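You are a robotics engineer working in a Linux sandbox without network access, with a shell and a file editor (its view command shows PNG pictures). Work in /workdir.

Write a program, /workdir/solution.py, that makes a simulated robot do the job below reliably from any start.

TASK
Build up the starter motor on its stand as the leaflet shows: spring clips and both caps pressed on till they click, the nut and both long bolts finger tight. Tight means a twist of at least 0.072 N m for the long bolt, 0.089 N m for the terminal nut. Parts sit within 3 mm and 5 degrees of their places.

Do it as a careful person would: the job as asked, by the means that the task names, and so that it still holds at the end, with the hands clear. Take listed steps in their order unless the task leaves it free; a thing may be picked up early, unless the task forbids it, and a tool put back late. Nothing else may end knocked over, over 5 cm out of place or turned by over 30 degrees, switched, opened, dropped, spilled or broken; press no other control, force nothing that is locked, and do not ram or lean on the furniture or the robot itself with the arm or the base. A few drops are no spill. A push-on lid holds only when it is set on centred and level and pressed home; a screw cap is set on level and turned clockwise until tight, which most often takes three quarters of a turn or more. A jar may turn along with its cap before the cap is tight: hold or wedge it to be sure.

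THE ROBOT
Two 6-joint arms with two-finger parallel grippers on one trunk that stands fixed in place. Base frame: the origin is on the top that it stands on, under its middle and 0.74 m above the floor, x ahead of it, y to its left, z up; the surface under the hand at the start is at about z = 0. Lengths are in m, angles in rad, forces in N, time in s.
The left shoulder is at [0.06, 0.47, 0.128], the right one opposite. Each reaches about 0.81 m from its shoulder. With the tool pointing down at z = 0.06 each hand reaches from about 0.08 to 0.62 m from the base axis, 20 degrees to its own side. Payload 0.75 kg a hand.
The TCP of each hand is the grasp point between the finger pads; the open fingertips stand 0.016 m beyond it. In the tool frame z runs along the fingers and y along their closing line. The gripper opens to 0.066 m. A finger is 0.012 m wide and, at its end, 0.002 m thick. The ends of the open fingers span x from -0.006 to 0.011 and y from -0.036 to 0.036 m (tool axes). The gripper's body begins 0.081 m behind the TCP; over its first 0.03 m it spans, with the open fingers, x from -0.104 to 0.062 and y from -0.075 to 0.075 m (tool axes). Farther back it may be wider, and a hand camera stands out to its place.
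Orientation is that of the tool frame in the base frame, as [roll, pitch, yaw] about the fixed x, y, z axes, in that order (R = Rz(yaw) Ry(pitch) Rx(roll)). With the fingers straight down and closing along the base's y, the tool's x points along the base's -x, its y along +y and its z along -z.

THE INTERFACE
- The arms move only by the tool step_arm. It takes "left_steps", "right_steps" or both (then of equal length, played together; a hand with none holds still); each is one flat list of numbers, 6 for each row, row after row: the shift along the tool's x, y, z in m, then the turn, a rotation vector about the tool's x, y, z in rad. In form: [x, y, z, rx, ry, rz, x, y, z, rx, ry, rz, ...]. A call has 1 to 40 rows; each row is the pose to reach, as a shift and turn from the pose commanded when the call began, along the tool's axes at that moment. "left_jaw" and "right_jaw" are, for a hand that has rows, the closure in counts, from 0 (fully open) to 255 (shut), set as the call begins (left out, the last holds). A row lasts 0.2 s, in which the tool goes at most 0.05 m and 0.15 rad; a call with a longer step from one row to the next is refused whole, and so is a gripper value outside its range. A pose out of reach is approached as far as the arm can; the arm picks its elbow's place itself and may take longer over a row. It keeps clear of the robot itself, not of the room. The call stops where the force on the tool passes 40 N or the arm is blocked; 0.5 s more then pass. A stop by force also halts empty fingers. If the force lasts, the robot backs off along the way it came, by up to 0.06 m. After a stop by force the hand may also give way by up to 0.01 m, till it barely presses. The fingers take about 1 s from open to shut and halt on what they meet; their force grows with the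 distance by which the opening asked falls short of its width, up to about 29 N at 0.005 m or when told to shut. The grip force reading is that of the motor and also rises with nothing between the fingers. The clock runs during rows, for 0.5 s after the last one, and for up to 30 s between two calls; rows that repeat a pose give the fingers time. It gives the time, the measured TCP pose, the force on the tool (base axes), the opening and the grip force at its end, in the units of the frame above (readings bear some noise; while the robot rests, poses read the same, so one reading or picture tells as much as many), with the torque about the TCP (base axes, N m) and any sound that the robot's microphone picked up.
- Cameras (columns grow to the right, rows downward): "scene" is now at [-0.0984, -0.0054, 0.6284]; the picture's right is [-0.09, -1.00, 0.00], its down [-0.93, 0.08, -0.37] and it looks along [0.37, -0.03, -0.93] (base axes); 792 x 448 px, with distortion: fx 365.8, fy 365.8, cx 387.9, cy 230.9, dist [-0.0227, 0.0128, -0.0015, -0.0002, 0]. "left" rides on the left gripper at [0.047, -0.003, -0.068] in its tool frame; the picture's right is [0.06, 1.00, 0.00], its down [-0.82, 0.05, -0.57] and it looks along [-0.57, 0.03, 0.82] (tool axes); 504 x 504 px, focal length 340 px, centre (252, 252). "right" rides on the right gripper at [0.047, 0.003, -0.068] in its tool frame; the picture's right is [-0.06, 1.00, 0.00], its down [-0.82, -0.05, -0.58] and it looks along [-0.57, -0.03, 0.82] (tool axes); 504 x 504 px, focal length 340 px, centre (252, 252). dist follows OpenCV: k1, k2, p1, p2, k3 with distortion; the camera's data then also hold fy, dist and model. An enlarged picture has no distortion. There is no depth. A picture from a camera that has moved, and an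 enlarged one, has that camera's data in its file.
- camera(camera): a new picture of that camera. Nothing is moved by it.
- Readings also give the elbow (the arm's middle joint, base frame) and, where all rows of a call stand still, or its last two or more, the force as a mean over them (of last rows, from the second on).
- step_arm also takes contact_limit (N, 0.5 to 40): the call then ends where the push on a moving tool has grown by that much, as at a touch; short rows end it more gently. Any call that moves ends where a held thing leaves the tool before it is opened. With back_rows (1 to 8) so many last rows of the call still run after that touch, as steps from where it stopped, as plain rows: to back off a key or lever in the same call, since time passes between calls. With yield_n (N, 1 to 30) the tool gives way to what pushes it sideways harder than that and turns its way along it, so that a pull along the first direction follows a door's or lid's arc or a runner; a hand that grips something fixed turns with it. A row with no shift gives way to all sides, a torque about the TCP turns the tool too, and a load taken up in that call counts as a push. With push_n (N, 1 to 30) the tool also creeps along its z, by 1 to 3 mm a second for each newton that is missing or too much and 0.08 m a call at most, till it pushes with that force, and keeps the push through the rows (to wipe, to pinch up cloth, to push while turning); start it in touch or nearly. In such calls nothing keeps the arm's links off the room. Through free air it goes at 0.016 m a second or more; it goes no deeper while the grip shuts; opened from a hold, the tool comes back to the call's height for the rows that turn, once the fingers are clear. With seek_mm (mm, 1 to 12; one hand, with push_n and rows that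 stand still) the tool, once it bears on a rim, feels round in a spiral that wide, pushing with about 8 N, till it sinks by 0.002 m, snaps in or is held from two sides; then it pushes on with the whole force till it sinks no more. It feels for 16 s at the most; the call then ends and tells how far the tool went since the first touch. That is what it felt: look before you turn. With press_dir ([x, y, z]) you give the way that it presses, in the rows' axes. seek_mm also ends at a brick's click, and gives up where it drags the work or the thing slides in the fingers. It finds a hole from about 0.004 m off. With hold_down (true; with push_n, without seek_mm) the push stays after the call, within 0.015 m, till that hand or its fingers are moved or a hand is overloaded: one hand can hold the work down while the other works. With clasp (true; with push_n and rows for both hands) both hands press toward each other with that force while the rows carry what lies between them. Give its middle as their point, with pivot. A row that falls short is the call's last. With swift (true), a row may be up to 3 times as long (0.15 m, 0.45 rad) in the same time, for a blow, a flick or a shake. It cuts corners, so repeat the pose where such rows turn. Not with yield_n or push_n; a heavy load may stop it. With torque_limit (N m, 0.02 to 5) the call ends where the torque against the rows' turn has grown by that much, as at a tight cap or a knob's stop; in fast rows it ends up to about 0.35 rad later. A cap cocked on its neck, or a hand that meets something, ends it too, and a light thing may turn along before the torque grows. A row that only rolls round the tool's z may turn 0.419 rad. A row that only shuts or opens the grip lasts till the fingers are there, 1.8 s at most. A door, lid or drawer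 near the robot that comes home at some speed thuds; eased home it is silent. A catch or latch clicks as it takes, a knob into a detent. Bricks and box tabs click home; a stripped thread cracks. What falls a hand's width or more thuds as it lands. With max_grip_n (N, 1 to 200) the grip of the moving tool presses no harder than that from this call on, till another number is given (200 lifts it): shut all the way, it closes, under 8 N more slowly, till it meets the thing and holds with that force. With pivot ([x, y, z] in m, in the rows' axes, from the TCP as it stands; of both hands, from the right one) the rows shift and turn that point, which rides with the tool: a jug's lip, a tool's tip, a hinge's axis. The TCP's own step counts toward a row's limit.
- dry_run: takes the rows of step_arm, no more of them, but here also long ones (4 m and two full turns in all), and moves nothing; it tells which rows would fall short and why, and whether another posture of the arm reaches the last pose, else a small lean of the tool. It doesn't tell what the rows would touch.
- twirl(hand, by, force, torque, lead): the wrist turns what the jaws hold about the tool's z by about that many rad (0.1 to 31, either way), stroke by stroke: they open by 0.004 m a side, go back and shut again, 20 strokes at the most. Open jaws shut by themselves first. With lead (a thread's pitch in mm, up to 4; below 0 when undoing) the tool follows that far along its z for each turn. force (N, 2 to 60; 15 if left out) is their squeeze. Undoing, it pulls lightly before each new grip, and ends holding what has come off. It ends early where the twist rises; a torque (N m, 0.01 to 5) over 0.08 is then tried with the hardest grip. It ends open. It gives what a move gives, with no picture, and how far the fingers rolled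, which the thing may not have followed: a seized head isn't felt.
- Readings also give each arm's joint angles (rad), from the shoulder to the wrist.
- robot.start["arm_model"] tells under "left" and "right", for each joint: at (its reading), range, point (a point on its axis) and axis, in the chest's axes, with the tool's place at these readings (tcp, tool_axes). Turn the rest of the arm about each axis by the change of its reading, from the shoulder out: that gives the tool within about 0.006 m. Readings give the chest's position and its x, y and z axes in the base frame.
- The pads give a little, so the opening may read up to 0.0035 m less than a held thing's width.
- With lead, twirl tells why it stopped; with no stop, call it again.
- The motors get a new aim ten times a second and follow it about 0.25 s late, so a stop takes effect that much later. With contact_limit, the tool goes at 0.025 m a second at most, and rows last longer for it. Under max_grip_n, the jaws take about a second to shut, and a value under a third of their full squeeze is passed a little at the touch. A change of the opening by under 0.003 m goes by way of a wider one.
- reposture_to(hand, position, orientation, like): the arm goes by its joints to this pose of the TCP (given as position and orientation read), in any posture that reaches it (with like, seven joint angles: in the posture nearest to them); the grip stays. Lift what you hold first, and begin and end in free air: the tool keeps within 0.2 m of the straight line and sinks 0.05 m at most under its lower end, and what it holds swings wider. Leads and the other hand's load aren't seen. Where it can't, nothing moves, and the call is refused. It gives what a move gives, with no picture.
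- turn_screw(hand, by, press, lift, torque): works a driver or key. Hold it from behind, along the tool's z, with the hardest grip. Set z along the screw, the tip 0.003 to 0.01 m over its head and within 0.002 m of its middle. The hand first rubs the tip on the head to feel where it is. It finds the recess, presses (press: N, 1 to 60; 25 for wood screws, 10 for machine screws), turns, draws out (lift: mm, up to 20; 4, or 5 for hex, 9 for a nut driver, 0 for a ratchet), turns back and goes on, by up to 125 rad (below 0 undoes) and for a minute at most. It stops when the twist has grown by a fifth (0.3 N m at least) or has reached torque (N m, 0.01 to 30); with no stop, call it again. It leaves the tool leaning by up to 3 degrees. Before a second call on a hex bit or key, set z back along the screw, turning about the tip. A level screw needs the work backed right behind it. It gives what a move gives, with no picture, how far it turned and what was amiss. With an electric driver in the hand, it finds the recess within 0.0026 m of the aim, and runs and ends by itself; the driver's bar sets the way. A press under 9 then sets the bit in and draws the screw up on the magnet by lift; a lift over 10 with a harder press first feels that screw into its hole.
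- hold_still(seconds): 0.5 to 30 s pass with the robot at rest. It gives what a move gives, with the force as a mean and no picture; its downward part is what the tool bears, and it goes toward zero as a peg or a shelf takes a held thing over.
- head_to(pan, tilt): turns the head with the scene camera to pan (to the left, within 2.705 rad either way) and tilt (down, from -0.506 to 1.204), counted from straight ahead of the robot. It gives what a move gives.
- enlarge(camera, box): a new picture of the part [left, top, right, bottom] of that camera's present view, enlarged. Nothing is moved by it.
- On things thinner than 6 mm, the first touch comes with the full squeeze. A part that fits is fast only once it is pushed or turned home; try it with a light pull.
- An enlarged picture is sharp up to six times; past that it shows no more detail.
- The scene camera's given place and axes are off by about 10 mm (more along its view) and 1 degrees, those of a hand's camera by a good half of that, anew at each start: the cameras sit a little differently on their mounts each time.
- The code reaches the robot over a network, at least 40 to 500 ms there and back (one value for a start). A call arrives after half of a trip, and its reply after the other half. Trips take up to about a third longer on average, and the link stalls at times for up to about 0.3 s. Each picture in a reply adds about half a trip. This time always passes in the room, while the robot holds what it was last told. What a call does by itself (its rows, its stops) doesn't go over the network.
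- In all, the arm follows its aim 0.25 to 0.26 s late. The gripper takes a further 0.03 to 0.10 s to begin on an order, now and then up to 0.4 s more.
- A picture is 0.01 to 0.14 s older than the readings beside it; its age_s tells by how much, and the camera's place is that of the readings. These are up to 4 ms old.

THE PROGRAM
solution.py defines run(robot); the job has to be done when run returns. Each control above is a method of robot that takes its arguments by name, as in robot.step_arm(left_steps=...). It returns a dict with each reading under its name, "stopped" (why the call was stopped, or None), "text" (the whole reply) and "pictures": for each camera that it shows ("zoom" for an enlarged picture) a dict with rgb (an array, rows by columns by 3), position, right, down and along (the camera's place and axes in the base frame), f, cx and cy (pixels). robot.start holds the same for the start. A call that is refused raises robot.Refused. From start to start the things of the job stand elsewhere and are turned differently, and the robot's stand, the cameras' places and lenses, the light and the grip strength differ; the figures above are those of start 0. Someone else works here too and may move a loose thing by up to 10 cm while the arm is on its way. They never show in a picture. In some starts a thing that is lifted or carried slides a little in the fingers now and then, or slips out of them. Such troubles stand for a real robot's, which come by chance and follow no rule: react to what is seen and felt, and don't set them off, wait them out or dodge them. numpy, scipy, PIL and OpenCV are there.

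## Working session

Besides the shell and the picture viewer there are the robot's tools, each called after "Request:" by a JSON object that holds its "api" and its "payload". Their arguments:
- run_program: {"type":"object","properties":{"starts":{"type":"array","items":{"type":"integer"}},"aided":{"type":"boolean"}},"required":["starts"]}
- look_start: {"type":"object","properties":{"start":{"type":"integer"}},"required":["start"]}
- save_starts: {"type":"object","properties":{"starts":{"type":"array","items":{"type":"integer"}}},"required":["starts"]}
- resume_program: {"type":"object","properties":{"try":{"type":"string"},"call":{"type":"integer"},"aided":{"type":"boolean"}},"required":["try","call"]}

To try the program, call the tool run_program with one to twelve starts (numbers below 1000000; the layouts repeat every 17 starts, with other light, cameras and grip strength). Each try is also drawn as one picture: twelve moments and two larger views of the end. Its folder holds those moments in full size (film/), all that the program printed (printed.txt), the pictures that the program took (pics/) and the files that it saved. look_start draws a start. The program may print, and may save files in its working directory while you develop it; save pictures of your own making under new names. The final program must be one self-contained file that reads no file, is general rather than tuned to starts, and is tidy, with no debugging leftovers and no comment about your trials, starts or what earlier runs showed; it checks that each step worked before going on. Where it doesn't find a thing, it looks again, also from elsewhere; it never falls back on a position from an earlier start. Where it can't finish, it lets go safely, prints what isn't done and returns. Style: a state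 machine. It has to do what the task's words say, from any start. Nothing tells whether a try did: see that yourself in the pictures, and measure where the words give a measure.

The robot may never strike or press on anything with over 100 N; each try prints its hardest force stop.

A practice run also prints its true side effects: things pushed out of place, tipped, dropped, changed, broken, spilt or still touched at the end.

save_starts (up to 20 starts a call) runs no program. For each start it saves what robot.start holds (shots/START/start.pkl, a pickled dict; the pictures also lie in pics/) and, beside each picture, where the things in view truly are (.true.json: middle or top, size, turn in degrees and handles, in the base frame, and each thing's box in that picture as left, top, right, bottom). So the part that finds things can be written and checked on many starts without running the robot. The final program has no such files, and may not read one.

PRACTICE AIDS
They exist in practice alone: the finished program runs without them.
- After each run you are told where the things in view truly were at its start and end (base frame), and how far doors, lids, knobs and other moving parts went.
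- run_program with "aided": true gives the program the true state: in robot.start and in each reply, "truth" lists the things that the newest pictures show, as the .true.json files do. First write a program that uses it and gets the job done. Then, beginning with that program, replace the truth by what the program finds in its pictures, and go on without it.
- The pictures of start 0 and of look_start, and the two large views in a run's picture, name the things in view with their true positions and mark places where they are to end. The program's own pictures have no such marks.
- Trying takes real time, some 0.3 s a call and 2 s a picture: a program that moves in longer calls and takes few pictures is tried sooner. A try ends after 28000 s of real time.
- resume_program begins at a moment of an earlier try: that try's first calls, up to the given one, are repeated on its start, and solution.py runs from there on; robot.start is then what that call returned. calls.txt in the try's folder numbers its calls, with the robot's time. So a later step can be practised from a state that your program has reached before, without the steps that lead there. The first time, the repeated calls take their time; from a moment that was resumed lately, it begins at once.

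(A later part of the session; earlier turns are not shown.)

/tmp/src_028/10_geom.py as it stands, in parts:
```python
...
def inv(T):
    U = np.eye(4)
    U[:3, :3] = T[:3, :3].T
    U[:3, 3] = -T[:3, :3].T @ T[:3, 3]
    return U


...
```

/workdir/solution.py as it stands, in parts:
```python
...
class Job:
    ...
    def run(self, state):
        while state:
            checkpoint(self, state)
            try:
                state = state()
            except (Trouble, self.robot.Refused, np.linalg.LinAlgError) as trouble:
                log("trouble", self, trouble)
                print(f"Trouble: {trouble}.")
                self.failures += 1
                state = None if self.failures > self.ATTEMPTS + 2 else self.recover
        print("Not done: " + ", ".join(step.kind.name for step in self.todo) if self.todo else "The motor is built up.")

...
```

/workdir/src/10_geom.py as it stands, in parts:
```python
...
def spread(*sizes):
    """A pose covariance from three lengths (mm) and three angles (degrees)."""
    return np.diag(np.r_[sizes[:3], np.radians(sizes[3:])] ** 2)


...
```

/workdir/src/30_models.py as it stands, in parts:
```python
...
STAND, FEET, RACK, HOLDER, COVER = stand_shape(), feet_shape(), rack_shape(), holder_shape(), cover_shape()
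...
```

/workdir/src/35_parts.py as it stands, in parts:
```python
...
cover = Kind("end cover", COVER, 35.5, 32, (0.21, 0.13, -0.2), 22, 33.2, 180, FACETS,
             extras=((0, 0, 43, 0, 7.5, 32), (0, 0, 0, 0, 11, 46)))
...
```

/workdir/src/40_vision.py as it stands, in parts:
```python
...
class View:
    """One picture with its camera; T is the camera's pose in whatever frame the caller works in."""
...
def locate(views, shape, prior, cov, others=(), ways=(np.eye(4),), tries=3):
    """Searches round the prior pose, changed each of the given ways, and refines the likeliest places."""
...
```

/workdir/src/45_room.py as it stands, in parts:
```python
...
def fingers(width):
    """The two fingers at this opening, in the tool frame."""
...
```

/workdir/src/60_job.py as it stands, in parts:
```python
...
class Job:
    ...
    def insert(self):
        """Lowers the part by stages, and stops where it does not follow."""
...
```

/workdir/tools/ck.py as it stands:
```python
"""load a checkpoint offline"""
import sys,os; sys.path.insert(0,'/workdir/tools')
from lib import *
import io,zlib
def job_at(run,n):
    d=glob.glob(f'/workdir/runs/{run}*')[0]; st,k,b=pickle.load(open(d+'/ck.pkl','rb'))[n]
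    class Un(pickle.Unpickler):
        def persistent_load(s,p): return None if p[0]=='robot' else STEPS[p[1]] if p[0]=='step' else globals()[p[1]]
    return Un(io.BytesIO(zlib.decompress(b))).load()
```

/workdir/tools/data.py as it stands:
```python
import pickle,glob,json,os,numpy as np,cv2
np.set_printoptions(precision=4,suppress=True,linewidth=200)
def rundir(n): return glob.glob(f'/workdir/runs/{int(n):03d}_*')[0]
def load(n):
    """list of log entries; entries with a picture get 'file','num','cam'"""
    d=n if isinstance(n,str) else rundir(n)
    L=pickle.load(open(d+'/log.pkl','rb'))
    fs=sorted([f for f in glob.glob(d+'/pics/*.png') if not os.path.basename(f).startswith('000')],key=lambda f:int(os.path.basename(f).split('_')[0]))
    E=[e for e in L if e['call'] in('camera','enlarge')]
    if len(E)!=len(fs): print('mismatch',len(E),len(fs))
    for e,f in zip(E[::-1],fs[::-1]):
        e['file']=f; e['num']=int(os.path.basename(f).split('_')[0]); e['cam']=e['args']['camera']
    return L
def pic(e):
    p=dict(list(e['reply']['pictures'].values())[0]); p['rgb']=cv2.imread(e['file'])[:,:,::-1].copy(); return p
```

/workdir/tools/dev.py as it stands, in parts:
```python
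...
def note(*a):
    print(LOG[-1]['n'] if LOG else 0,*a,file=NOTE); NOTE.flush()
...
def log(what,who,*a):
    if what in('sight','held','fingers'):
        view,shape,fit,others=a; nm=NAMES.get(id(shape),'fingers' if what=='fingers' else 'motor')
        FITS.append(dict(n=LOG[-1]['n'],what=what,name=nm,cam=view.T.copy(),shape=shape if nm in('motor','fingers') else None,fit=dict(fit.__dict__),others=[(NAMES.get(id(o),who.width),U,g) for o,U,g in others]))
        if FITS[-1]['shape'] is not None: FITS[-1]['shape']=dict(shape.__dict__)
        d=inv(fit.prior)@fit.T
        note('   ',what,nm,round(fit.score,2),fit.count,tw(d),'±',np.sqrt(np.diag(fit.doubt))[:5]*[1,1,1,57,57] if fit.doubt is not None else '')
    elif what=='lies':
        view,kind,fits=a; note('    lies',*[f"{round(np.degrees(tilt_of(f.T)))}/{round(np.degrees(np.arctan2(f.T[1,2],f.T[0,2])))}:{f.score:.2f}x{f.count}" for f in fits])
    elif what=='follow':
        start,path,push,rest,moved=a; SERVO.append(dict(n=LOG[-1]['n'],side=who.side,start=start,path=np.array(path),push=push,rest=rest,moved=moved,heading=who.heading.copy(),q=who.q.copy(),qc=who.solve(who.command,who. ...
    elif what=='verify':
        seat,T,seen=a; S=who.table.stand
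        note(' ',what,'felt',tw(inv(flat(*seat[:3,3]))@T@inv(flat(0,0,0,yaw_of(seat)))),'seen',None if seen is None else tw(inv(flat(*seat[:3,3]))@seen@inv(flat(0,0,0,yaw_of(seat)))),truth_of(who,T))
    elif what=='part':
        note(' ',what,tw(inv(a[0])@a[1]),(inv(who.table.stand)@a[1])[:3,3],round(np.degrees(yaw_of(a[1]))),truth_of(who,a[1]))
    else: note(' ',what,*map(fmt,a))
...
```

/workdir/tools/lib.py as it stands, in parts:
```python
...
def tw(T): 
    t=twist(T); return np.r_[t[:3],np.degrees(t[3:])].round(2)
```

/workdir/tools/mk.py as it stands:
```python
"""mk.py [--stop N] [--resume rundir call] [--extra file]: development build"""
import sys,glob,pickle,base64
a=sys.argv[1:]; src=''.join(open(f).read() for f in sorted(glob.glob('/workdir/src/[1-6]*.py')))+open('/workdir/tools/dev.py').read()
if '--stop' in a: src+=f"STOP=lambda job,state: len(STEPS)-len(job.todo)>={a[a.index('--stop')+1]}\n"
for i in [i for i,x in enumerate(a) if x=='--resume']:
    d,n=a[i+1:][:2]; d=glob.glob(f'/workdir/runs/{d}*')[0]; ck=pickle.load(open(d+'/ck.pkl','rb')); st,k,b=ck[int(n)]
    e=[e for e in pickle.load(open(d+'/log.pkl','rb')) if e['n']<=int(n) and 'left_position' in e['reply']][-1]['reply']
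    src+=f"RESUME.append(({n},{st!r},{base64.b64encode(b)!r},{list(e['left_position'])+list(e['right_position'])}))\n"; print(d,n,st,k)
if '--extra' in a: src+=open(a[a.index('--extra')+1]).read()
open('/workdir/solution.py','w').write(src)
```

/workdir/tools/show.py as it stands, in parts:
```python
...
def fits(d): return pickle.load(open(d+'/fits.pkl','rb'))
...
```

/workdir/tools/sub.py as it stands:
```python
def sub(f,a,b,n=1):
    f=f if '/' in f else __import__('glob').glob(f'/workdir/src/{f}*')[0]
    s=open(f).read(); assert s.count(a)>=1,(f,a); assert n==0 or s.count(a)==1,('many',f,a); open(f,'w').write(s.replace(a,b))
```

```bash
cd /workdir && cat src/40_vision.py; grep -n "COVER" -A16 src/30_models.py | head -50
```

```text
# ---------------------------------------------------------------- fitting shapes to pictures

class View:
    """One picture with its camera; T is the camera's pose in whatever frame the caller works in."""

    def __init__(self, picture, T=None):
        self.rgb = picture["rgb"]
        self.f, self.centre = float(picture["f"]), np.array([picture["cx"], picture["cy"]]) - 0.5
        self.size = np.array(self.rgb.shape[1::-1])
        self.T = T
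        if T is None:
            self.T = np.eye(4)
            axes = np.c_[picture["right"], picture["down"], picture["along"]]
            self.T[:3, :3] = Rotation.from_matrix(axes).as_matrix()
            self.T[:3, 3] = 1000 * np.asarray(picture["position"])
        self.tone = cv2.GaussianBlur(np.log(self.rgb.astype(np.float32) + 24), (0, 0), 0.7)
        self.slopes = {}

    @cached_property
    def tint(self):
        """Each pixel's redness, blueness and brightness, beside those of the green table."""
        red, green, blue = self.tone.transpose(2, 0, 1)
        tint = np.dstack([red - green, blue - green, green])
        some = tint[::4, ::4].reshape(-1, 3)
        some = some[some[:, 0] <= np.percentile(some[:, 0], 10) + 0.05]
        return tint - np.median(some, axis=0)

    @cached_property
    def covered(self):
        """How surely each pixel shows something else than the table."""
        red, blue, light = self.tint.transpose(2, 0, 1)
        return np.clip(np.maximum(np.hypot(red, blue) / 0.07 - 0.8, -light / 0.15 - 3.3), 0, 1).astype(np.float32)

    @cached_property
    def table(self):
        """Which pixels lie within the outline of the table."""
        bare = cv2.morphologyEx((self.covered < 0.1).astype(np.uint8), cv2.MORPH_OPEN, np.ones((5, 5), np.uint8))
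        outline = max(cv2.findContours(bare, cv2.RETR_EXTERNAL, cv2.CHAIN_APPROX_SIMPLE)[0], key=cv2.contourArea)
        return cv2.erode(cv2.fillConvexPoly(np.zeros_like(bare), cv2.convexHull(outline), 1), np.ones((5, 5), np.uint8))

    def project(self, points):
        c = apply(inv(self.T), points)
        return self.centre + self.f * c[..., :2] / np.maximum(c[..., 2:], 1.0)

    def on_level(self, pixel, z):
        """Where the ray through a pixel meets the level z."""
        ray = (np.asarray(pixel) - self.centre) / self.f @ self.T[:3, :2].T + self.T[:3, 2]
        return self.T[:3, 3] + ray * (z - self.T[2, 3]) / np.minimum(ray[..., 2:], -0.05)

    def slope_maps(self, shrink):
        """How much each spot looks like an edge, for each of eight directions, in a shrunk picture."""
        if shrink not in self.slopes:
            size = tuple(int(n) // shrink for n in self.size)
            small = cv2.resize(self.tone[:size[1] * shrink, :size[0] * shrink], size, interpolation=cv2.INTER_AREA)
            gx, gy = (cv2.Sobel(small, cv2.CV_32F, d, 1 - d, scale=1 / 8) for d in (1, 0))
            maps = []
            for a in np.arange(8) * np.pi / 8:
                across = np.linalg.norm(gx * np.cos(a) + gy * np.sin(a), axis=2)
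                along = np.linalg.norm(gy * np.cos(a) - gx * np.sin(a), axis=2)
                strength = np.maximum(across - 1.5 * along, 0)
                maps.append(cv2.GaussianBlur(strength / (strength + 0.04), (0, 0), 0.8))
            self.slopes[shrink] = np.array(maps, np.float32)
        return self.slopes[shrink]


class Trace:
    """The visible edge points of a shape in one view."""

    def __init__(self, view, shape, T, others=()):
        self.view = view
        eye = view.T[:3, 3]
        points, tangents = shape.edges(apply(inv(T), eye))
        world = apply(T, points)
        pixels = view.project(world)
        keep = ((pixels > 3) & (pixels < view.size - 4)).all(1) & ((world - eye) @ view.T[:3, 2] > 15)
        index = np.flatnonzero(keep)
        index = index[~shape.hides(points[index], apply(inv(T), eye))]
        for other, U, grow in others:
            index = index[~other.hides(apply(inv(U), world[index]), apply(inv(U), eye), grow)]
        step = view.project(apply(T, points[index] + 0.1 * tangents[index])) - pixels[index]
        length = np.linalg.norm(step, axis=1)
        scale = view.f / np.linalg.norm(world[index] - eye, axis=1)
        plain = length > 0.025 * scale
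        self.index, self.scale = index[plain], float(np.median(scale)) if len(index) else 1.0
        self.points, self.pixels = points[self.index], pixels[self.index]
        self.normals = (step[plain] / length[plain, None])[:, ::-1] * (1, -1)

    def search(self, reach):
        """Finds the picture's edges that cross each point's normal within reach pixels."""
        steps = np.arange(-int(reach) - 2, int(reach) + 3, dtype=float)
        along = self.normals[:, ::-1] * (1, -1)
        grid = self.pixels[:, None] + steps[:, None] * self.normals[:, None]
        bands = [cv2.remap(self.view.tone, (grid + d * along[:, None]).astype(np.float32), None,
                           cv2.INTER_LINEAR, borderMode=cv2.BORDER_REPLICATE) for d in (-1.5, 0, 1.5)]
        profile = sum(bands) / 3
        across = np.linalg.norm(profile[:, 2:] - profile[:, :-2], axis=2) / 2
        aslant = np.linalg.norm(bands[2] - bands[0], axis=2)[:, 2:-2] / 3
        left, mid, right = across[:, :-2], across[:, 1:-1], across[:, 2:]
        strength = np.where((mid > left) & (mid >= right), np.maximum(mid - aslant - 0.006, 0), 0)
        offsets = steps[2:-2] + 0.5 * (left - right) / np.minimum(left - 2 * mid + right, -1e-9)
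        best = np.argsort(-strength, axis=1)[:, :5]
        strength = np.take_along_axis(strength, best, 1)
        self.offsets = np.where(strength > 0, np.take_along_axis(offsets, best, 1), 0)
        self.weights = strength / (strength + 0.03)

    def pull(self, T, blur):
        """Each point's distance to its likely edge, that match's weight, and how the pose moves it."""
        M = inv(self.view.T) @ T
        c = apply(M, self.points)
        moved = ((self.view.centre + self.view.f * c[:, :2] / c[:, 2:] - self.pixels) * self.normals).sum(1)
        gaps = self.offsets - moved[:, None]
        likely = self.weights * np.exp(-0.5 * (gaps / blur) ** 2)
        total = likely.sum(1)
        push = np.c_[self.normals, -(self.normals * c[:, :2]).sum(1) / c[:, 2]] * self.view.f / c[:, 2:] @ M[:3, :3]
        return ((likely * gaps).sum(1) / (total + 1e-9), total ** 2 / (total + 0.1) / np.maximum(total, 1),
                np.c_[push, np.cross(self.points, push)], likely.max(1))


@dataclass
class Fit:
    """A pose found in pictures."""
    prior: np.ndarray
    T: np.ndarray
    score: float = 0.0          # the share of its edges that show
    count: int = 0              # how many points of them are in view
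    seen: np.ndarray = None     # the pose by the pictures alone
    doubt: np.ndarray = None    # and its covariance


def blend(prior, cov, seen, doubt):
    """The likeliest pose, given two estimates of it."""
    step = cov @ np.linalg.solve(cov + doubt, twist(inv(prior) @ seen))
    return prior @ pose(step[:3], step[3:])


def refine(views, shape, T, prior, cov, others=(), reaches=(6, 3, 2)):
    """Draws the shape's edges onto the pictures' edges, from T on, within what the prior pose allows."""
    firmness = np.linalg.inv(cov)
    for reach in reaches:
        traces = [t for t in (Trace(view, shape, T, others) for view in views) if len(t.index) >= 6]
        if not traces:
            return Fit(prior, prior)
        for trace in traces:
            trace.search(reach + 1)
        for blur in np.linspace(reach * 0.6, max(reach * 0.3, 0.8), 5):
            H, g, shown, last = np.linalg.inv(spread(50, 50, 50, 30, 30, 30)), np.zeros(6), [], T
            for trace in traces:
                gap, weight, J, best = trace.pull(T, blur)
                weight = weight / (0.5 * blur) ** 2 / max(2.0, len(gap) / 60)
                H += J.T @ (J * weight[:, None])
                g += J.T @ (weight * gap)
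                shown.append(best)
            step = np.linalg.solve(H + firmness, g - firmness @ twist(inv(prior) @ T))
            T = T @ pose(step[:3], step[3:])
    shown, step = np.concatenate(shown), np.linalg.solve(H, g)
    return Fit(prior, T, float(shown.mean()), len(shown), last @ pose(step[:3], step[3:]),
               np.linalg.inv(H) + model_doubt(traces[0].points, apply(inv(T), views[0].T[:3, 3])))


def model_doubt(points, eye):
    """What a shape's own small faults do to its fitted pose: mostly to its distance and its turn."""
    middle = points.mean(0)
    angle = 0.08 / np.sqrt(points.var(0).sum())
    cov = np.diag([0.05 ** 2] * 3 + [angle ** 2] * 3)
    cov[:3, :3] += np.outer(eye - middle, eye - middle) * angle ** 2
    return carried(cov, pose(middle))


def slide(view, shape, T, radius, others=(), count=3):
    """Slides the shape's picture about within radius pixels; gives the best (score, shift) pairs."""
    trace = Trace(view, shape, T, others)
    if len(trace.index) < 6:
        return []
    shrink = int(np.clip(radius / 14, 1, 4))
    n = int(radius / shrink) + 1
    maps = view.slope_maps(shrink)
    some = np.linspace(0, len(trace.index) - 1, min(len(trace.index), 400)).astype(int)
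    way = np.round(np.arctan2(trace.normals[some, 1], trace.normals[some, 0]) * 8 / np.pi).astype(int) % 8
    x, y = np.round((trace.pixels[some] + 0.5) / shrink - 0.5).astype(int).T
    steps = np.arange(-n, n + 1)
    rows, columns = np.clip(y[:, None] + steps, 0, maps.shape[1] - 1), np.clip(x[:, None] + steps, 0, maps.shape[2] - 1)
    score = maps[way[:, None, None], rows[:, :, None], columns[:, None, :]].mean(0)
    peaks = np.argwhere(score >= cv2.dilate(score, np.ones((5, 5), np.uint8)))
    peaks = peaks[np.argsort(-score[tuple(peaks.T)])[:count]]
    return [(float(score[i, j]), shrink * np.array([steps[j], steps[i]], float)) for i, j in peaks]


def locate(views, shape, prior, cov, others=(), ways=(np.eye(4),), tries=3):
    """Searches round the prior pose, changed each of the given ways, and refines the likeliest places."""
    view, middle = views[0], shape.points.mean(0)
    found = []
    for way in ways:
        seed, doubt = prior @ way, carried(cov, inv(way))
        at = view.project(apply(seed, middle))
        J = np.array([(view.project(apply(seed @ pose(d[:3], d[3:]), middle)) - at) * 1e3 for d in np.eye(6) * 1e-3]).T
        blur = J @ doubt @ J.T + np.eye(2)
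        radius = min(3 * np.sqrt(np.linalg.eigvalsh(blur)[-1]), 160)
        for score, shift in slide(view, shape, seed, radius, others, tries):
            step = doubt @ J.T @ np.linalg.solve(blur, shift)
            odd = shift @ np.linalg.solve(blur, shift)
            found.append((score / (1 + odd / 60), seed @ pose(step[:3], step[3:]), seed, doubt))
    found.sort(key=lambda one: -one[0])
    fits = [refine(views, shape, T, seed, doubt, others) for _, T, seed, doubt in found[:tries]]
    return max(fits, key=lambda fit: fit.score, default=Fit(prior, prior))


def evidence(view, shape, T, others):
    """How much speaks for a pose, where another one would show more or fewer edges; edges that coincide count once."""
    trace = Trace(view, shape, T, others)
    if len(trace.index) < 6:
        return -np.inf
    trace.search(3)
    apart = trace.pixels[:, None] - trace.pixels
    alike = np.exp(-0.35 * (apart * trace.normals[:, None]).sum(2) ** 2 - 0.08 * (apart ** 2).sum(2))
    return ((trace.pull(T, 0.8)[3] - 0.35) / (alike * (np.abs(trace.normals @ trace.normals.T) > 0.8)).sum(1)).sum()


def patches(view, tint, radius, height):
    """Places on the table where the picture has a patch of this tint and size, the plainest first."""
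    size = radius * view.f / np.linalg.norm(view.on_level(view.size / 2, 0) - view.T[:3, 3])
    like = view.covered * view.table / (1 + (((view.tint - tint) / (0.15, 0.15, 0.8)) ** 2).sum(2)).astype(np.float32)
    patch = cv2.GaussianBlur(like, (0, 0), 0.7 * size) - 0.8 * cv2.GaussianBlur(like, (0, 0), 1.6 * size)
    peaks = np.argwhere((patch >= cv2.dilate(patch, np.ones((2 * int(size) + 1,) * 2, np.uint8))) & (patch > 0.04))
    places = view.on_level(peaks[np.argsort(-patch[tuple(peaks.T)]), ::-1], height)
    return [at for at in places if np.hypot(*at[:2]) < 570]


def lead_shows(view, T):
    """How plainly a brush at T shows the copper lead that alone tells its head from its foot."""
    def warmth(points):
        pixels = view.project(apply(T, points)).astype(np.float32)[None]
        return cv2.remap(view.tone[..., 0] - view.tone[..., 2], pixels, None, cv2.INTER_LINEAR, borderMode=cv2.BORDER_REPLICATE).mean()

    eye = apply(inv(T), view.T[:3, 3])
    if eye[2] < -0.12 * np.linalg.norm(eye):
        return 0.08
    return max(warmth(list(product((-1, 0, 1), (0,), (z,)))) - warmth(list(product((-4.3, 4.3), (-2.7, 2.7), (z,))))
               for z in (15.6, 16.1, 16.6))


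def silhouette(view, shape, T):
    """How well the shape covers a patch on the table and no more than it, and that patch's tint."""
    pixels = view.project(apply(T, shape.edges(apply(inv(T), view.T[:3, 3]))[0]))
    framed = ((pixels > 0) & (pixels < view.size)).all(1).mean()
    rim = max(2, int(4 * view.f / np.linalg.norm(T[:3, 3] - view.T[:3, 3])))
    low, high = np.clip([pixels.min(0) - 2 * rim, pixels.max(0) + 2 * rim], 0, view.size - 1).astype(int)
    step = 1 + (high - low).max() // 70
    x, y = np.meshgrid(*(np.arange(a, b + 1, step) for a, b in zip(low, high)))
    ground = view.on_level(np.c_[x.ravel(), y.ravel()], -1)
    inside = shape.hides(apply(inv(T), ground), apply(inv(T), view.T[:3, 3])).reshape(x.shape)
    if inside.sum() < 9:
        return 0.0, np.zeros(3)
    near = cv2.dilate(inside.astype(np.uint8), np.ones((2 * (rim // step + 1) + 1,) * 2, np.uint8)) > 0
    covered = view.covered[y, x]
    share = framed ** 2 * covered[inside].sum() / (inside.sum() + covered[near & ~inside].sum())
    return float(share), np.median(view.tint[y, x][inside], axis=0)
111:STAND, FEET, RACK, HOLDER, COVER = stand_shape(), feet_shape(), rack_shape(), holder_shape(), cover_shape()
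112-BRUSH, CLIP, NUT, BOLT = brush_shape(), clip_shape(), nut_shape(), bolt_shape()
```

```bash
cd /workdir && cat > /tmp/t1.py <<'EOF'
import sys; sys.path.insert(0,'/workdir/tools')
from ck import *
import lib
lib.log=lambda *a:None
for run,calls in (('030_start79',None),('030_start75',None),('030_start77',None),('030_start78',None)):
    d=glob.glob(f'/workdir/runs/{run}*')[0]; L=load(d); F=pickle.load(open(d+'/fits.pkl','rb'))
    for f in F:
        if f['name']=='COVER' and f['fit']['score']>0:
            e=[e for e in L if e['n']==f['n']][0]
            if 'file' not in e: continue
            v=View(pic(e),f['cam']); T=f['fit']['T']
            others=[(fingers(o) if not isinstance(o,str) else globals()[o],U,g) for o,U,g in f['others']]
            cov=spread(0.6,0.6,2.5,1,1,2)
            a=locate([v],COVER,T,cov,others); b=locate([v],COVER,T,cov,others,cover.spins)
            print(run,f['n'],f['what'],round(a.score,2),a.count,tw(inv(T)@a.T)[5],'|',round(b.score,2),b.count,tw(inv(T)@b.T)[5])
EOF
python /tmp/t1.py 2>&1 | head -60
```

```text
030_start79 503 sight 0.61 672 0.12 | 0.61 672 0.12
030_start79 509 held 0.47 583 0.12 | 0.64 581 -6.7
030_start79 511 held 0.48 582 -2.9 | 0.65 580 -6.85
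030_start79 524 sight 0.48 650 -3.82 | 0.6 657 -7.46
030_start79 536 sight 0.4 773 -1.87 | 0.53 776 -7.69
030_start79 541 sight 0.4 794 -6.12 | 0.52 785 -7.61
030_start79 547 sight 0.38 793 -0.55 | 0.51 786 -7.57
030_start79 554 sight 0.4 801 -2.28 | 0.54 786 -7.58
030_start79 565 sight 0.38 833 -3.09 | 0.53 811 -8.35
030_start79 571 sight 0.38 824 -0.29 | 0.55 813 -8.38
030_start79 578 sight 0.38 830 -3.0 | 0.52 817 -8.45
030_start79 583 sight 0.37 823 -0.06 | 0.53 810 -8.44
030_start79 593 sight 0.38 756 -0.19 | 0.52 762 -8.65
030_start79 604 sight 0.37 824 1.03 | 0.54 813 -10.02
030_start79 610 sight 0.37 816 0.6 | 0.54 811 -10.09
030_start79 617 sight 0.37 821 0.9 | 0.55 815 -10.05
030_start79 624 sight 0.37 818 0.64 | 0.55 805 -10.14
030_start79 631 sight 0.37 812 0.65 | 0.54 802 -10.23
030_start79 637 sight 0.36 819 0.65 | 0.54 808 -10.31
030_start79 642 sight 0.36 817 0.15 | 0.54 810 -10.4
030_start79 650 sight 0.36 681 -1.92 | 0.51 660 -10.35
030_start75 522 sight 0.58 600 0.35 | 0.58 600 0.35
030_start75 528 held 0.42 512 3.24 | 0.6 520 7.86
030_start75 530 held 0.51 508 3.84 | 0.68 517 7.77
030_start75 544 sight 0.51 563 -0.32 | 0.67 616 8.61
030_start75 557 sight 0.57 392 8.88 | 0.63 379 9.32
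030_start75 559 sight 0.45 411 -0.75 | 0.62 386 9.92
030_start75 561 sight 0.45 417 -0.4 | 0.62 391 10.09
030_start77 447 sight 0.63 901 0.03 | 0.63 901 0.03
030_start77 453 held 0.67 758 -0.01 | 0.67 758 -0.01
030_start77 455 held 0.68 758 0.02 | 0.68 758 0.02
030_start77 467 sight 0.61 858 0.03 | 0.61 858 0.03
030_start77 479 sight 0.63 798 0.11 | 0.63 798 0.11
030_start77 481 sight 0.62 806 0.09 | 0.62 806 0.09
030_start77 566 sight 0.65 370 -0.56 | 0.65 370 -0.56
030_start77 672 sight 0.6 536 0.05 | 0.6 536 0.05
030_start77 674 sight 0.61 513 -0.01 | 0.61 513 -0.01
030_start78 497 sight 0.61 818 0.05 | 0.61 818 0.05
030_start78 503 held 0.68 648 0.01 | 0.68 648 0.01
030_start78 505 held 0.67 644 0.01 | 0.67 644 0.01
030_start78 517 sight 0.56 798 0.01 | 0.56 798 0.01
030_start78 529 sight 0.62 835 0.1 | 0.63 826 0.2
030_start78 609 sight 0.64 399 -0.17 | 0.65 395 0.19
030_start78 806 sight 0.62 461 0.1 | 0.62 461 0.1
```

```bash
cd /workdir && python - <<'EOF'
import sys; sys.path.insert(0,'/workdir/tools')
from sub import sub
sub('60','except (Trouble, self.robot.Refused, np.linalg.LinAlgError) as trouble:','except Exception as trouble:')
s=open('tools/dev.py').read()
s=s.replace("    elif what=='lies':","    elif what=='trouble':\n        note(' ',what,a[0])\n        if not isinstance(a[0],Trouble): note('CRASH',traceback.format_exc()); print('CRASH',traceback.format_exc()[-400:])\n    elif what=='lies':")
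open('tools/dev.py','w').write(s)
EOF
python tools/mk.py; python -c "import ast;ast.parse(open('solution.py').read())"
```

```text
(no output)
```

Request:
{"api": "run_program", "payload": {"starts": [87,90,82,83,85,89,91,93]}}

```text
start 87: the program ran to its end; ended at 1890 s after 1021 calls; force stops 1, the hardest at 48 N; side effects: none; picture: runs/031_start87/film.png
truly, at the start (base frame, m): drive pinion middle [0.287, 0.109, 0.022], turned -53.0 degrees; round centre plate middle [0.154, 0.176, 0.01], turned -66.0 degrees; field housing middle [0.057, 0.093, 0.032], turned -89.0 degrees; small armature middle [0.26, -0.253, 0.093], turned -90.0 degrees; strapped brush holder middle [0.166, 0.315, 0.008], turned -91.0 degrees; thrust collar middle [0.021, 0.176, 0.004], turned -123.0 degrees; eared end cover middle [0.033, 0.252, 0.023], turned -94.0 degrees; copper brush middle [0.133, -0.158, 0.008], turned -118.0 degrees; copper brush middle [0.027, -0.112, 0.008], turned -101.0 degrees; copper brush middle [0.055, -0.233, 0.008], turned -118.0 degrees; copper brush middle [0.193, -0.251, 0.008], turned -64.0 degrees; spring clip middle [0.2, -0.157, 0.012], turned -104.0 degrees; spring clip middle [0.107, -0.199, 0.012], turned -80.0 degrees; spring clip middle [0.145, -0.276, 0.012], turned -85.0 degrees; spring clip middle [0.013, -0.21, 0.012], turned -127.0 degrees; long bolt middle [0.26, -0.31, 0.063], turned -90.0 degrees
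truly, at the end (base frame, m): drive pinion middle [0.184, 0.005, 0.056], turned -54.0 degrees; round centre plate middle [0.184, 0.005, 0.088], turned -67.0 degrees; field housing middle [0.184, 0.005, 0.114], turned -64.0 degrees; small armature middle [0.185, 0.005, 0.101], turned -55.0 degrees; strapped brush holder middle [0.184, -0.013, 0.149], turned -90.0 degrees; thrust collar middle [0.184, 0.004, 0.173], turned -121.0 degrees; eared end cover middle [0.185, 0.005, 0.172], turned -90.0 degrees; copper brush middle [0.17, 0.02, 0.157], turned -45.0 degrees; copper brush middle [0.199, 0.019, 0.157], turned -135.0 degrees; copper brush middle [0.169, -0.009, 0.157], turned -136.0 degrees; copper brush middle [0.199, -0.01, 0.157], turned -45.0 degrees; spring clip middle [0.2, 0.02, 0.161], turned 45.0 degrees; spring clip middle [0.169, -0.01, 0.161], turned -136.0 degrees; spring clip middle [0.169, 0.02, 0.161], turned 135.0 degrees; spring clip middle [0.199, -0.01, 0.161], turned -45.0 degrees; long bolt middle [0.142, 0.005, 0.132], turned -57.0 degrees
Trouble: the terminal nut does not go in.
Trouble: the terminal nut does not go in.
Trouble: the terminal nut does not go in.
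Trouble: the terminal nut does not go in.
Trouble: the right arm stopped short: out of reach.
Trouble: the right arm stopped short: out of reach.
Trouble: the right arm stopped short: stopped in row 1 (right hand): the force on the tool passed its limit at 48 N (the readings are from after the stop); the commanded pose is now the measured one.
Trouble: the right arm stopped short: out of reach.
The motor is built up.

start 90: the program ran to its end; ended at 1512 s after 725 calls; force stops 0; side effects: none; picture: runs/031_start90/film.png
truly, at the start (base frame, m): drive pinion middle [0.357, 0.16, 0.022], turned -87.0 degrees; round centre plate middle [0.276, 0.193, 0.01], turned -112.0 degrees; field housing middle [0.184, 0.152, 0.032], turned -90.0 degrees; small armature middle [0.26, -0.253, 0.093], turned -90.0 degrees; strapped brush holder middle [0.162, 0.297, 0.008], turned -85.0 degrees; thrust collar middle [0.089, 0.211, 0.004], turned -78.0 degrees; eared end cover middle [0.046, 0.302, 0.023], turned -89.0 degrees; copper brush middle [0.248, -0.175, 0.008], turned -61.0 degrees; copper brush middle [0.033, -0.135, 0.008], turned -65.0 degrees; copper brush middle [0.193, -0.2, 0.008], turned -73.0 degrees; copper brush middle [0.197, -0.252, 0.008], turned -64.0 degrees; spring clip middle [-0.014, -0.116, 0.012], turned -53.0 degrees; spring clip middle [0.021, -0.191, 0.012], turned -88.0 degrees; spring clip middle [0.165, -0.249, 0.012], turned -79.0 degrees; spring clip middle [0.067, -0.321, 0.012], turned -104.0 degrees; long bolt middle [0.26, -0.31, 0.063], turned -90.0 degrees
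truly, at the end (base frame, m): drive pinion middle [0.185, 0.005, 0.056], turned -113.0 degrees; round centre plate middle [0.185, 0.005, 0.088], turned -137.0 degrees; field housing middle [0.184, 0.006, 0.114], turned -96.0 degrees; small armature middle [0.185, 0.006, 0.101], turned -53.0 degrees; strapped brush holder middle [0.184, -0.012, 0.149], turned -90.0 degrees; thrust collar middle [0.184, 0.006, 0.173], turned -77.0 degrees; eared end cover middle [0.185, 0.005, 0.172], turned 90.0 degrees; copper brush middle [0.199, 0.019, 0.157], turned -135.0 degrees; copper brush middle [0.17, 0.02, 0.157], turned -44.0 degrees; copper brush middle [0.169, -0.008, 0.157], turned 45.0 degrees; copper brush middle [0.199, -0.009, 0.157], turned 135.0 degrees; spring clip middle [0.2, -0.009, 0.161], turned 135.0 degrees; spring clip middle [0.169, 0.021, 0.161], turned 136.0 degrees; spring clip middle [0.169, -0.009, 0.161], turned -134.0 degrees; spring clip middle [0.2, 0.021, 0.161], turned 45.0 degrees; long bolt middle [0.228, 0.005, 0.133], turned -93.0 degrees
The motor is built up.

start 82: the program ran to its end; ended at 1357 s after 737 calls; force stops 0; side effects: none; picture: runs/031_start82/film.png
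truly, at the start (base frame, m): drive pinion middle [0.271, 0.15, 0.022], turned -98.0 degrees; round centre plate middle [0.28, 0.313, 0.01], turned -84.0 degrees; field housing middle [0.163, 0.189, 0.032], turned -91.0 degrees; small armature middle [0.26, -0.253, 0.093], turned -90.0 degrees; strapped brush holder middle [0.161, 0.297, 0.008], turned -85.0 degrees; thrust collar middle [0.026, 0.102, 0.004], turned -109.0 degrees; eared end cover middle [0.043, 0.314, 0.023], turned -103.0 degrees; copper brush middle [0.198, -0.194, 0.008], turned -67.0 degrees; copper brush middle [0.132, -0.178, 0.008], turned -71.0 degrees; copper brush middle [0.125, -0.236, 0.008], turned -50.0 degrees; copper brush middle [0.165, -0.382, 0.008], turned -99.0 degrees; spring clip middle [0.036, -0.092, 0.012], turned -94.0 degrees; spring clip middle [0.029, -0.182, 0.012], turned -54.0 degrees; spring clip middle [0.162, -0.27, 0.012], turned -111.0 degrees; spring clip middle [0.206, -0.388, 0.012], turned -91.0 degrees; long bolt middle [0.26, -0.31, 0.063], turned -90.0 degrees
truly, at the end (base frame, m): drive pinion middle [0.184, 0.005, 0.056], turned -128.0 degrees; field housing middle [0.185, 0.004, 0.114], turned -93.0 degrees; small armature middle [0.185, 0.005, 0.101], turned -64.0 degrees; strapped brush holder middle [0.185, -0.013, 0.149], turned -90.0 degrees; thrust collar middle [0.185, 0.005, 0.173], turned 126.0 degrees; eared end cover middle [0.185, 0.005, 0.172], turned 90.0 degrees; copper brush middle [0.171, -0.009, 0.157], turned 44.0 degrees; copper brush middle [0.171, 0.019, 0.157], turned 135.0 degrees; copper brush middle [0.2, 0.019, 0.157], turned 45.0 degrees; copper brush middle [0.2, -0.009, 0.157], turned 135.0 degrees; spring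 clip middle [0.17, 0.02, 0.161], turned 135.0 degrees; spring clip middle [0.201, 0.02, 0.161], turned 44.0 degrees; spring clip middle [0.17, -0.01, 0.161], turned -136.0 degrees; spring clip middle [0.201, -0.01, 0.161], turned -45.0 degrees; long bolt middle [0.142, 0.005, 0.132], turned -75.0 degrees; long bolt middle [0.228, 0.005, 0.132], turned -166.0 degrees
The motor is built up.

start 83: the program ran to its end; ended at 1090 s after 707 calls; force stops 0; side effects: sm collar on the floor; picture: runs/031_start83/film.png
truly, at the start (base frame, m): drive pinion middle [0.323, 0.034, 0.022], turned -87.0 degrees; round centre plate middle [0.282, 0.231, 0.01], turned -121.0 degrees; field housing middle [0.126, 0.135, 0.032], turned -86.0 degrees; small armature middle [0.26, -0.253, 0.093], turned -90.0 degrees; strapped brush holder middle [0.155, 0.249, 0.008], turned -90.0 degrees; thrust collar middle [0.034, 0.111, 0.004], turned -76.0 degrees; eared end cover middle [0.033, 0.281, 0.023], turned -95.0 degrees; copper brush middle [0.196, -0.24, 0.008], turned -126.0 degrees; copper brush middle [0.198, -0.289, 0.008], turned -85.0 degrees; copper brush middle [0.234, -0.188, 0.008], turned -62.0 degrees; copper brush middle [0.195, -0.322, 0.008], turned -83.0 degrees; spring clip middle [0.102, -0.193, 0.012], turned -119.0 degrees; spring clip middle [0.077, -0.107, 0.012], turned -82.0 degrees; spring clip middle [0.035, -0.279, 0.012], turned -75.0 degrees; spring clip middle [0.071, -0.267, 0.012], turned -65.0 degrees; long bolt middle [0.26, -0.31, 0.063], turned -90.0 degrees
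truly, at the end (base frame, m): field housing middle [0.185, 0.005, 0.114], turned -61.0 degrees; small armature middle [0.185, 0.005, 0.101], turned -57.0 degrees; strapped brush holder middle [0.185, -0.014, 0.149], turned -90.0 degrees; thrust collar middle [-0.221, 0.666, -0.736], turned 3.0 degrees; eared end cover middle [0.033, 0.281, 0.023], turned -95.0 degrees; copper brush middle [0.198, 0.019, 0.157], turned 45.0 degrees; copper brush middle [0.17, -0.009, 0.157], turned -136.0 degrees; copper brush middle [0.17, 0.019, 0.157], turned -45.0 degrees; copper brush middle [0.198, -0.009, 0.157], turned -45.0 degrees; spring clip middle [0.2, 0.02, 0.161], turned 45.0 degrees; spring clip middle [0.169, 0.02, 0.161], turned 135.0 degrees; spring clip middle [0.2, -0.011, 0.161], turned -45.0 degrees; spring clip middle [0.169, -0.011, 0.161], turned -136.0 degrees; long bolt middle [0.26, -0.31, 0.063], turned -90.0 degrees; long bolt middle [0.26, -0.35, 0.063], turned -90.0 degrees; terminal nut middle [0.185, -0.057, 0.155], turned 134.0 degrees
Trouble: the brush holder is not where it was.
Trouble: the left arm stopped short: stopped in row 11 (left hand): the held thing left the tool; the commanded pose is now the measured one.
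Trouble: the thrust collar is not to be seen.
Trouble: the thrust collar is not to be seen.
Trouble: the thrust collar is not to be seen.
Trouble: the thrust collar is not to be seen.
Trouble: the thrust collar is not to be seen.
Trouble: the thrust collar is not to be seen.
Not done: thrust collar, end cover, long bolt, long bolt, red cap, grey cap

start 85: the program ran to its end; ended at 1358 s after 752 calls; force stops 0; side effects: none; picture: runs/031_start85/film.png
truly, at the start (base frame, m): drive pinion middle [0.243, 0.191, 0.022], turned -69.0 degrees; round centre plate middle [0.335, 0.28, 0.01], turned -79.0 degrees; field housing middle [0.116, 0.132, 0.032], turned -91.0 degrees; small armature middle [0.26, -0.253, 0.093], turned -90.0 degrees; strapped brush holder middle [0.167, 0.291, 0.008], turned -85.0 degrees; thrust collar middle [0.022, 0.072, 0.004], turned -88.0 degrees; eared end cover middle [0.035, 0.256, 0.023], turned -110.0 degrees; copper brush middle [0.143, -0.151, 0.008], turned -113.0 degrees; copper brush middle [0.138, -0.26, 0.008], turned -110.0 degrees; copper brush middle [0.075, -0.157, 0.008], turned -90.0 degrees; copper brush middle [0.133, -0.201, 0.008], turned -96.0 degrees; spring clip middle [0.076, -0.092, 0.012], turned -66.0 degrees; spring clip middle [0.182, -0.267, 0.012], turned -106.0 degrees; spring clip middle [0.058, -0.285, 0.012], turned -76.0 degrees; spring clip middle [0.174, -0.393, 0.012], turned -103.0 degrees; long bolt middle [0.26, -0.31, 0.063], turned -90.0 degrees
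truly, at the end (base frame, m): field housing middle [0.185, 0.006, 0.114], turned -67.0 degrees; small armature middle [0.185, 0.005, 0.101], turned -88.0 degrees; strapped brush holder middle [0.185, -0.013, 0.149], turned -90.0 degrees; thrust collar middle [0.186, 0.005, 0.173], turned -156.0 degrees; eared end cover middle [0.185, 0.005, 0.172], turned -90.0 degrees; copper brush middle [0.199, 0.02, 0.157], turned 45.0 degrees; copper brush middle [0.2, -0.008, 0.157], turned -45.0 degrees; copper brush middle [0.171, -0.009, 0.157], turned -134.0 degrees; copper brush middle [0.171, 0.02, 0.157], turned -45.0 degrees; spring clip middle [0.17, 0.021, 0.161], turned -45.0 degrees; spring clip middle [0.201, 0.021, 0.161], turned 45.0 degrees; spring clip middle [0.201, -0.01, 0.161], turned -45.0 degrees; spring clip middle [0.17, -0.01, 0.161], turned -135.0 degrees; long bolt middle [0.228, 0.005, 0.132], turned -122.0 degrees; long bolt middle [0.142, 0.005, 0.132], turned -131.0 degrees; terminal nut middle [0.185, -0.057, 0.155], turned -170.0 degrees
Trouble: the terminal nut is not where it was.
The motor is built up.

start 89: the program ran to its end; ended at 1225 s after 760 calls; force stops 0; side effects: none; picture: runs/031_start89/film.png
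truly, at the start (base frame, m): drive pinion middle [0.348, 0.055, 0.022], turned -119.0 degrees; round centre plate middle [0.279, 0.264, 0.01], turned -67.0 degrees; field housing middle [0.186, 0.17, 0.032], turned -91.0 degrees; small armature middle [0.26, -0.253, 0.093], turned -90.0 degrees; strapped brush holder middle [0.167, 0.335, 0.008], turned -94.0 degrees; thrust collar middle [0.042, 0.084, 0.004], turned -90.0 degrees; eared end cover middle [0.032, 0.309, 0.023], turned -85.0 degrees; copper brush middle [0.285, -0.184, 0.008], turned -127.0 degrees; copper brush middle [0.209, -0.143, 0.008], turned -82.0 degrees; copper brush middle [0.162, -0.178, 0.008], turned -97.0 degrees; copper brush middle [0.055, -0.314, 0.008], turned -90.0 degrees; spring clip middle [0.049, -0.055, 0.012], turned -96.0 degrees; spring clip middle [0.033, -0.209, 0.012], turned -93.0 degrees; spring clip middle [-0.014, -0.221, 0.012], turned -109.0 degrees; spring clip middle [0.145, -0.279, 0.012], turned -104.0 degrees; long bolt middle [0.26, -0.31, 0.063], turned -90.0 degrees
truly, at the end (base frame, m): drive pinion middle [0.185, 0.005, 0.056], turned -128.0 degrees; round centre plate middle [0.185, 0.005, 0.088], turned -96.0 degrees; field housing middle [0.185, 0.005, 0.114], turned -98.0 degrees; small armature middle [0.185, 0.005, 0.101], turned -77.0 degrees; strapped brush holder middle [0.185, -0.013, 0.149], turned -90.0 degrees; thrust collar middle [0.185, 0.006, 0.173], turned 151.0 degrees; eared end cover middle [0.185, 0.005, 0.172], turned 90.0 degrees; copper brush middle [0.172, -0.008, 0.157], turned -136.0 degrees; copper brush middle [0.2, -0.009, 0.157], turned -46.0 degrees; copper brush middle [0.17, 0.02, 0.157], turned -45.0 degrees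; copper brush middle [0.199, 0.019, 0.157], turned 45.0 degrees; spring clip middle [0.2, -0.01, 0.161], turned -46.0 degrees; spring clip middle [0.17, 0.021, 0.161], turned 135.0 degrees; spring clip middle [0.2, 0.021, 0.161], turned 45.0 degrees; spring clip middle [0.17, -0.01, 0.161], turned -136.0 degrees; long bolt middle [0.228, 0.005, 0.132], turned -100.0 degrees
The motor is built up.

start 91: the program ran to its end; ended at 1177 s after 705 calls; force stops 0; side effects: none; picture: runs/031_start91/film.png
truly, at the start (base frame, m): drive pinion middle [0.298, 0.153, 0.022], turned -77.0 degrees; round centre plate middle [0.28, 0.286, 0.01], turned -101.0 degrees; field housing middle [0.194, 0.15, 0.032], turned -93.0 degrees; small armature middle [0.26, -0.253, 0.093], turned -90.0 degrees; strapped brush holder middle [0.16, 0.312, 0.008], turned -95.0 degrees; thrust collar middle [0.037, 0.103, 0.004], turned -66.0 degrees; eared end cover middle [0.028, 0.272, 0.023], turned -90.0 degrees; copper brush middle [0.119, -0.218, 0.008], turned -101.0 degrees; copper brush middle [0.049, -0.252, 0.008], turned -65.0 degrees; copper brush middle [0.187, -0.209, 0.008], turned -58.0 degrees; copper brush middle [0.164, -0.244, 0.008], turned -53.0 degrees; spring clip middle [0.192, -0.146, 0.012], turned -52.0 degrees; spring clip middle [0.18, -0.292, 0.012], turned -52.0 degrees; spring clip middle [0.017, -0.261, 0.012], turned -97.0 degrees; spring clip middle [0.086, -0.223, 0.012], turned -133.0 degrees; long bolt middle [0.26, -0.31, 0.063], turned -90.0 degrees
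truly, at the end (base frame, m): drive pinion middle [0.185, 0.005, 0.056], turned -16.0 degrees; field housing middle [0.185, 0.005, 0.114], turned -94.0 degrees; small armature middle [0.184, 0.005, 0.101], turned -57.0 degrees; strapped brush holder middle [0.184, -0.013, 0.149], turned -90.0 degrees; thrust collar middle [0.184, 0.005, 0.173], turned -95.0 degrees; eared end cover middle [0.184, 0.005, 0.172], turned -90.0 degrees; copper brush middle [0.17, -0.01, 0.157], turned -136.0 degrees; copper brush middle [0.199, -0.01, 0.157], turned -45.0 degrees; copper brush middle [0.17, 0.02, 0.157], turned 135.0 degrees; copper brush middle [0.199, 0.019, 0.157], turned 45.0 degrees; spring clip middle [0.2, -0.01, 0.161], turned 135.0 degrees; spring clip middle [0.169, 0.02, 0.161], turned 135.0 degrees; spring clip middle [0.2, 0.02, 0.161], turned 45.0 degrees; spring clip middle [0.169, -0.01, 0.161], turned -136.0 degrees; long bolt middle [0.228, 0.005, 0.132], turned -105.0 degrees; long bolt middle [0.142, 0.005, 0.132], turned -141.0 degrees
Trouble: the drive pinion is not where it was.
The motor is built up.

start 93: the program ran to its end; ended at 1164 s after 744 calls; force stops 0; side effects: none; picture: runs/031_start93/film.png
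truly, at the start (base frame, m): drive pinion middle [0.243, 0.161, 0.022], turned -97.0 degrees; round centre plate middle [0.322, 0.256, 0.01], turned -70.0 degrees; field housing middle [0.157, 0.153, 0.032], turned -117.0 degrees; small armature middle [0.26, -0.253, 0.093], turned -90.0 degrees; strapped brush holder middle [0.161, 0.297, 0.008], turned -85.0 degrees; thrust collar middle [0.084, 0.053, 0.004], turned -90.0 degrees; eared end cover middle [0.036, 0.241, 0.023], turned -102.0 degrees; copper brush middle [0.184, -0.184, 0.008], turned -95.0 degrees; copper brush middle [0.047, -0.154, 0.008], turned -129.0 degrees; copper brush middle [0.183, -0.256, 0.008], turned -69.0 degrees; copper brush middle [0.175, -0.315, 0.008], turned -73.0 degrees; spring clip middle [0.04, -0.115, 0.012], turned -99.0 degrees; spring clip middle [0.154, -0.212, 0.012], turned -48.0 degrees; spring clip middle [0.159, -0.347, 0.012], turned -117.0 degrees; spring clip middle [0.083, -0.222, 0.012], turned -78.0 degrees; long bolt middle [0.26, -0.31, 0.063], turned -90.0 degrees
truly, at the end (base frame, m): drive pinion middle [0.185, 0.005, 0.056], turned -127.0 degrees; round centre plate middle [0.185, 0.005, 0.088], turned -75.0 degrees; field housing middle [0.185, 0.004, 0.114], turned -121.0 degrees; small armature middle [0.185, 0.005, 0.101], turned -59.0 degrees; strapped brush holder middle [0.185, -0.014, 0.149], turned -90.0 degrees; thrust collar middle [0.185, 0.005, 0.173], turned 23.0 degrees; eared end cover middle [0.185, 0.005, 0.172], turned -90.0 degrees; copper brush middle [0.17, 0.018, 0.157], turned -45.0 degrees; copper brush middle [0.171, -0.01, 0.157], turned -135.0 degrees; copper brush middle [0.2, 0.019, 0.157], turned 45.0 degrees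; copper brush middle [0.2, -0.01, 0.157], turned -45.0 degrees; spring clip middle [0.17, 0.02, 0.161], turned -45.0 degrees; spring clip middle [0.17, -0.011, 0.161], turned -136.0 degrees; spring clip middle [0.2, 0.019, 0.161], turned 45.0 degrees; spring clip middle [0.2, -0.011, 0.161], turned -45.0 degrees; long bolt middle [0.228, 0.005, 0.132], turned -106.0 degrees
Trouble: the centre plate is not where it was.
Trouble: the fingers missed the long bolt.
The motor is built up.
```

```bash
cd /workdir; grep -n "CHOOSE thrust" runs/031_start83/note.txt | head -1; awk '/CHOOSE thrust/{f=1} f{print; n++} n>45{exit}' runs/031_start83/note.txt | cut -c1-220
```

```text
690:506 [801s] CHOOSE thrust collar
506 [801s] CHOOSE thrust collar
507 [805s] EXAMINE 
507 [805s] PLAN 
508   guard every row is in reach
508   grips 13.5 left 0.0 39 True
508 [805s] APPROACH 
510     sight COLLAR 0.73 177 [ 0.2  0.3 -0.1  0.  -0.   5.7] ± [1.4 2.4 7.  1.2 0.9]
510   part [ 0.1  0.3 -0.   0.  -0.   0. ] [-151.1  105.6   -0. ] 3 
510 [811s] GRASP 
513   lowered [ 0.2  0.4 -1.1]
514   grasped 16.9
515 [819s] SIZE_UP 
516     held COLLAR 0.68 133 [ 0.3 -0.2 -1.7  2.4  1.3 -0. ] ± [0.3 0.5 0.9 0.7 0.8]
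516   hold 7.6 [ 0.1  0.1 -1.1  1.7  0.9 -0. ]
516 [819s] BRING 
517 STOPPED step_arm stopped in row 11 (left hand): the held thing left the tool; the commanded pose is now the measured one
517   said: heard: thud
518   said: heard: thud, thud
518   trouble the left arm stopped short: stopped in row 11 (left hand): the held thing left the tool; the commanded pose is now the measured one
518 [823s] RECOVER 
520   said: heard: thud, thud
522 [827s] INSPECT 
524     sight motor 0.49 1916 [-0.7  0.3 -1.2  0.1 -0.   0. ] ± [0.4 0.3 0.3 0.1 0.1]
526     sight motor 0.48 1952 [-1.1 -0.1 -0.3  0.   0.  -0. ] ± [0.3 0.3 0.3 0.1 0.1]
526   inspected 0.3 253 [-0.4 -0.3 -2.4  0.  -1.  -0.1]
526   inspected 0.3 251 [-4.  -2.1 -0.1  0.  -5.2  0.7]
526 [835s] SURVEY 
530   survey []
530 [838s] CHOOSE thrust collar
530 [838s] SEARCH 
547   trouble the thrust collar is not to be seen
547 [867s] RECOVER 
551 [871s] SURVEY 
555   survey []
555 [873s] CHOOSE thrust collar
555 [873s] SEARCH 
574   trouble the thrust collar is not to be seen
574 [903s] RECOVER 
578 [907s] SURVEY 
582   survey []
582 [909s] CHOOSE thrust collar
582 [909s] SEARCH 
599   trouble the thrust collar is not to be seen
599 [936s] RECOVER 
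603 [940s] SURVEY 
607   survey []
```

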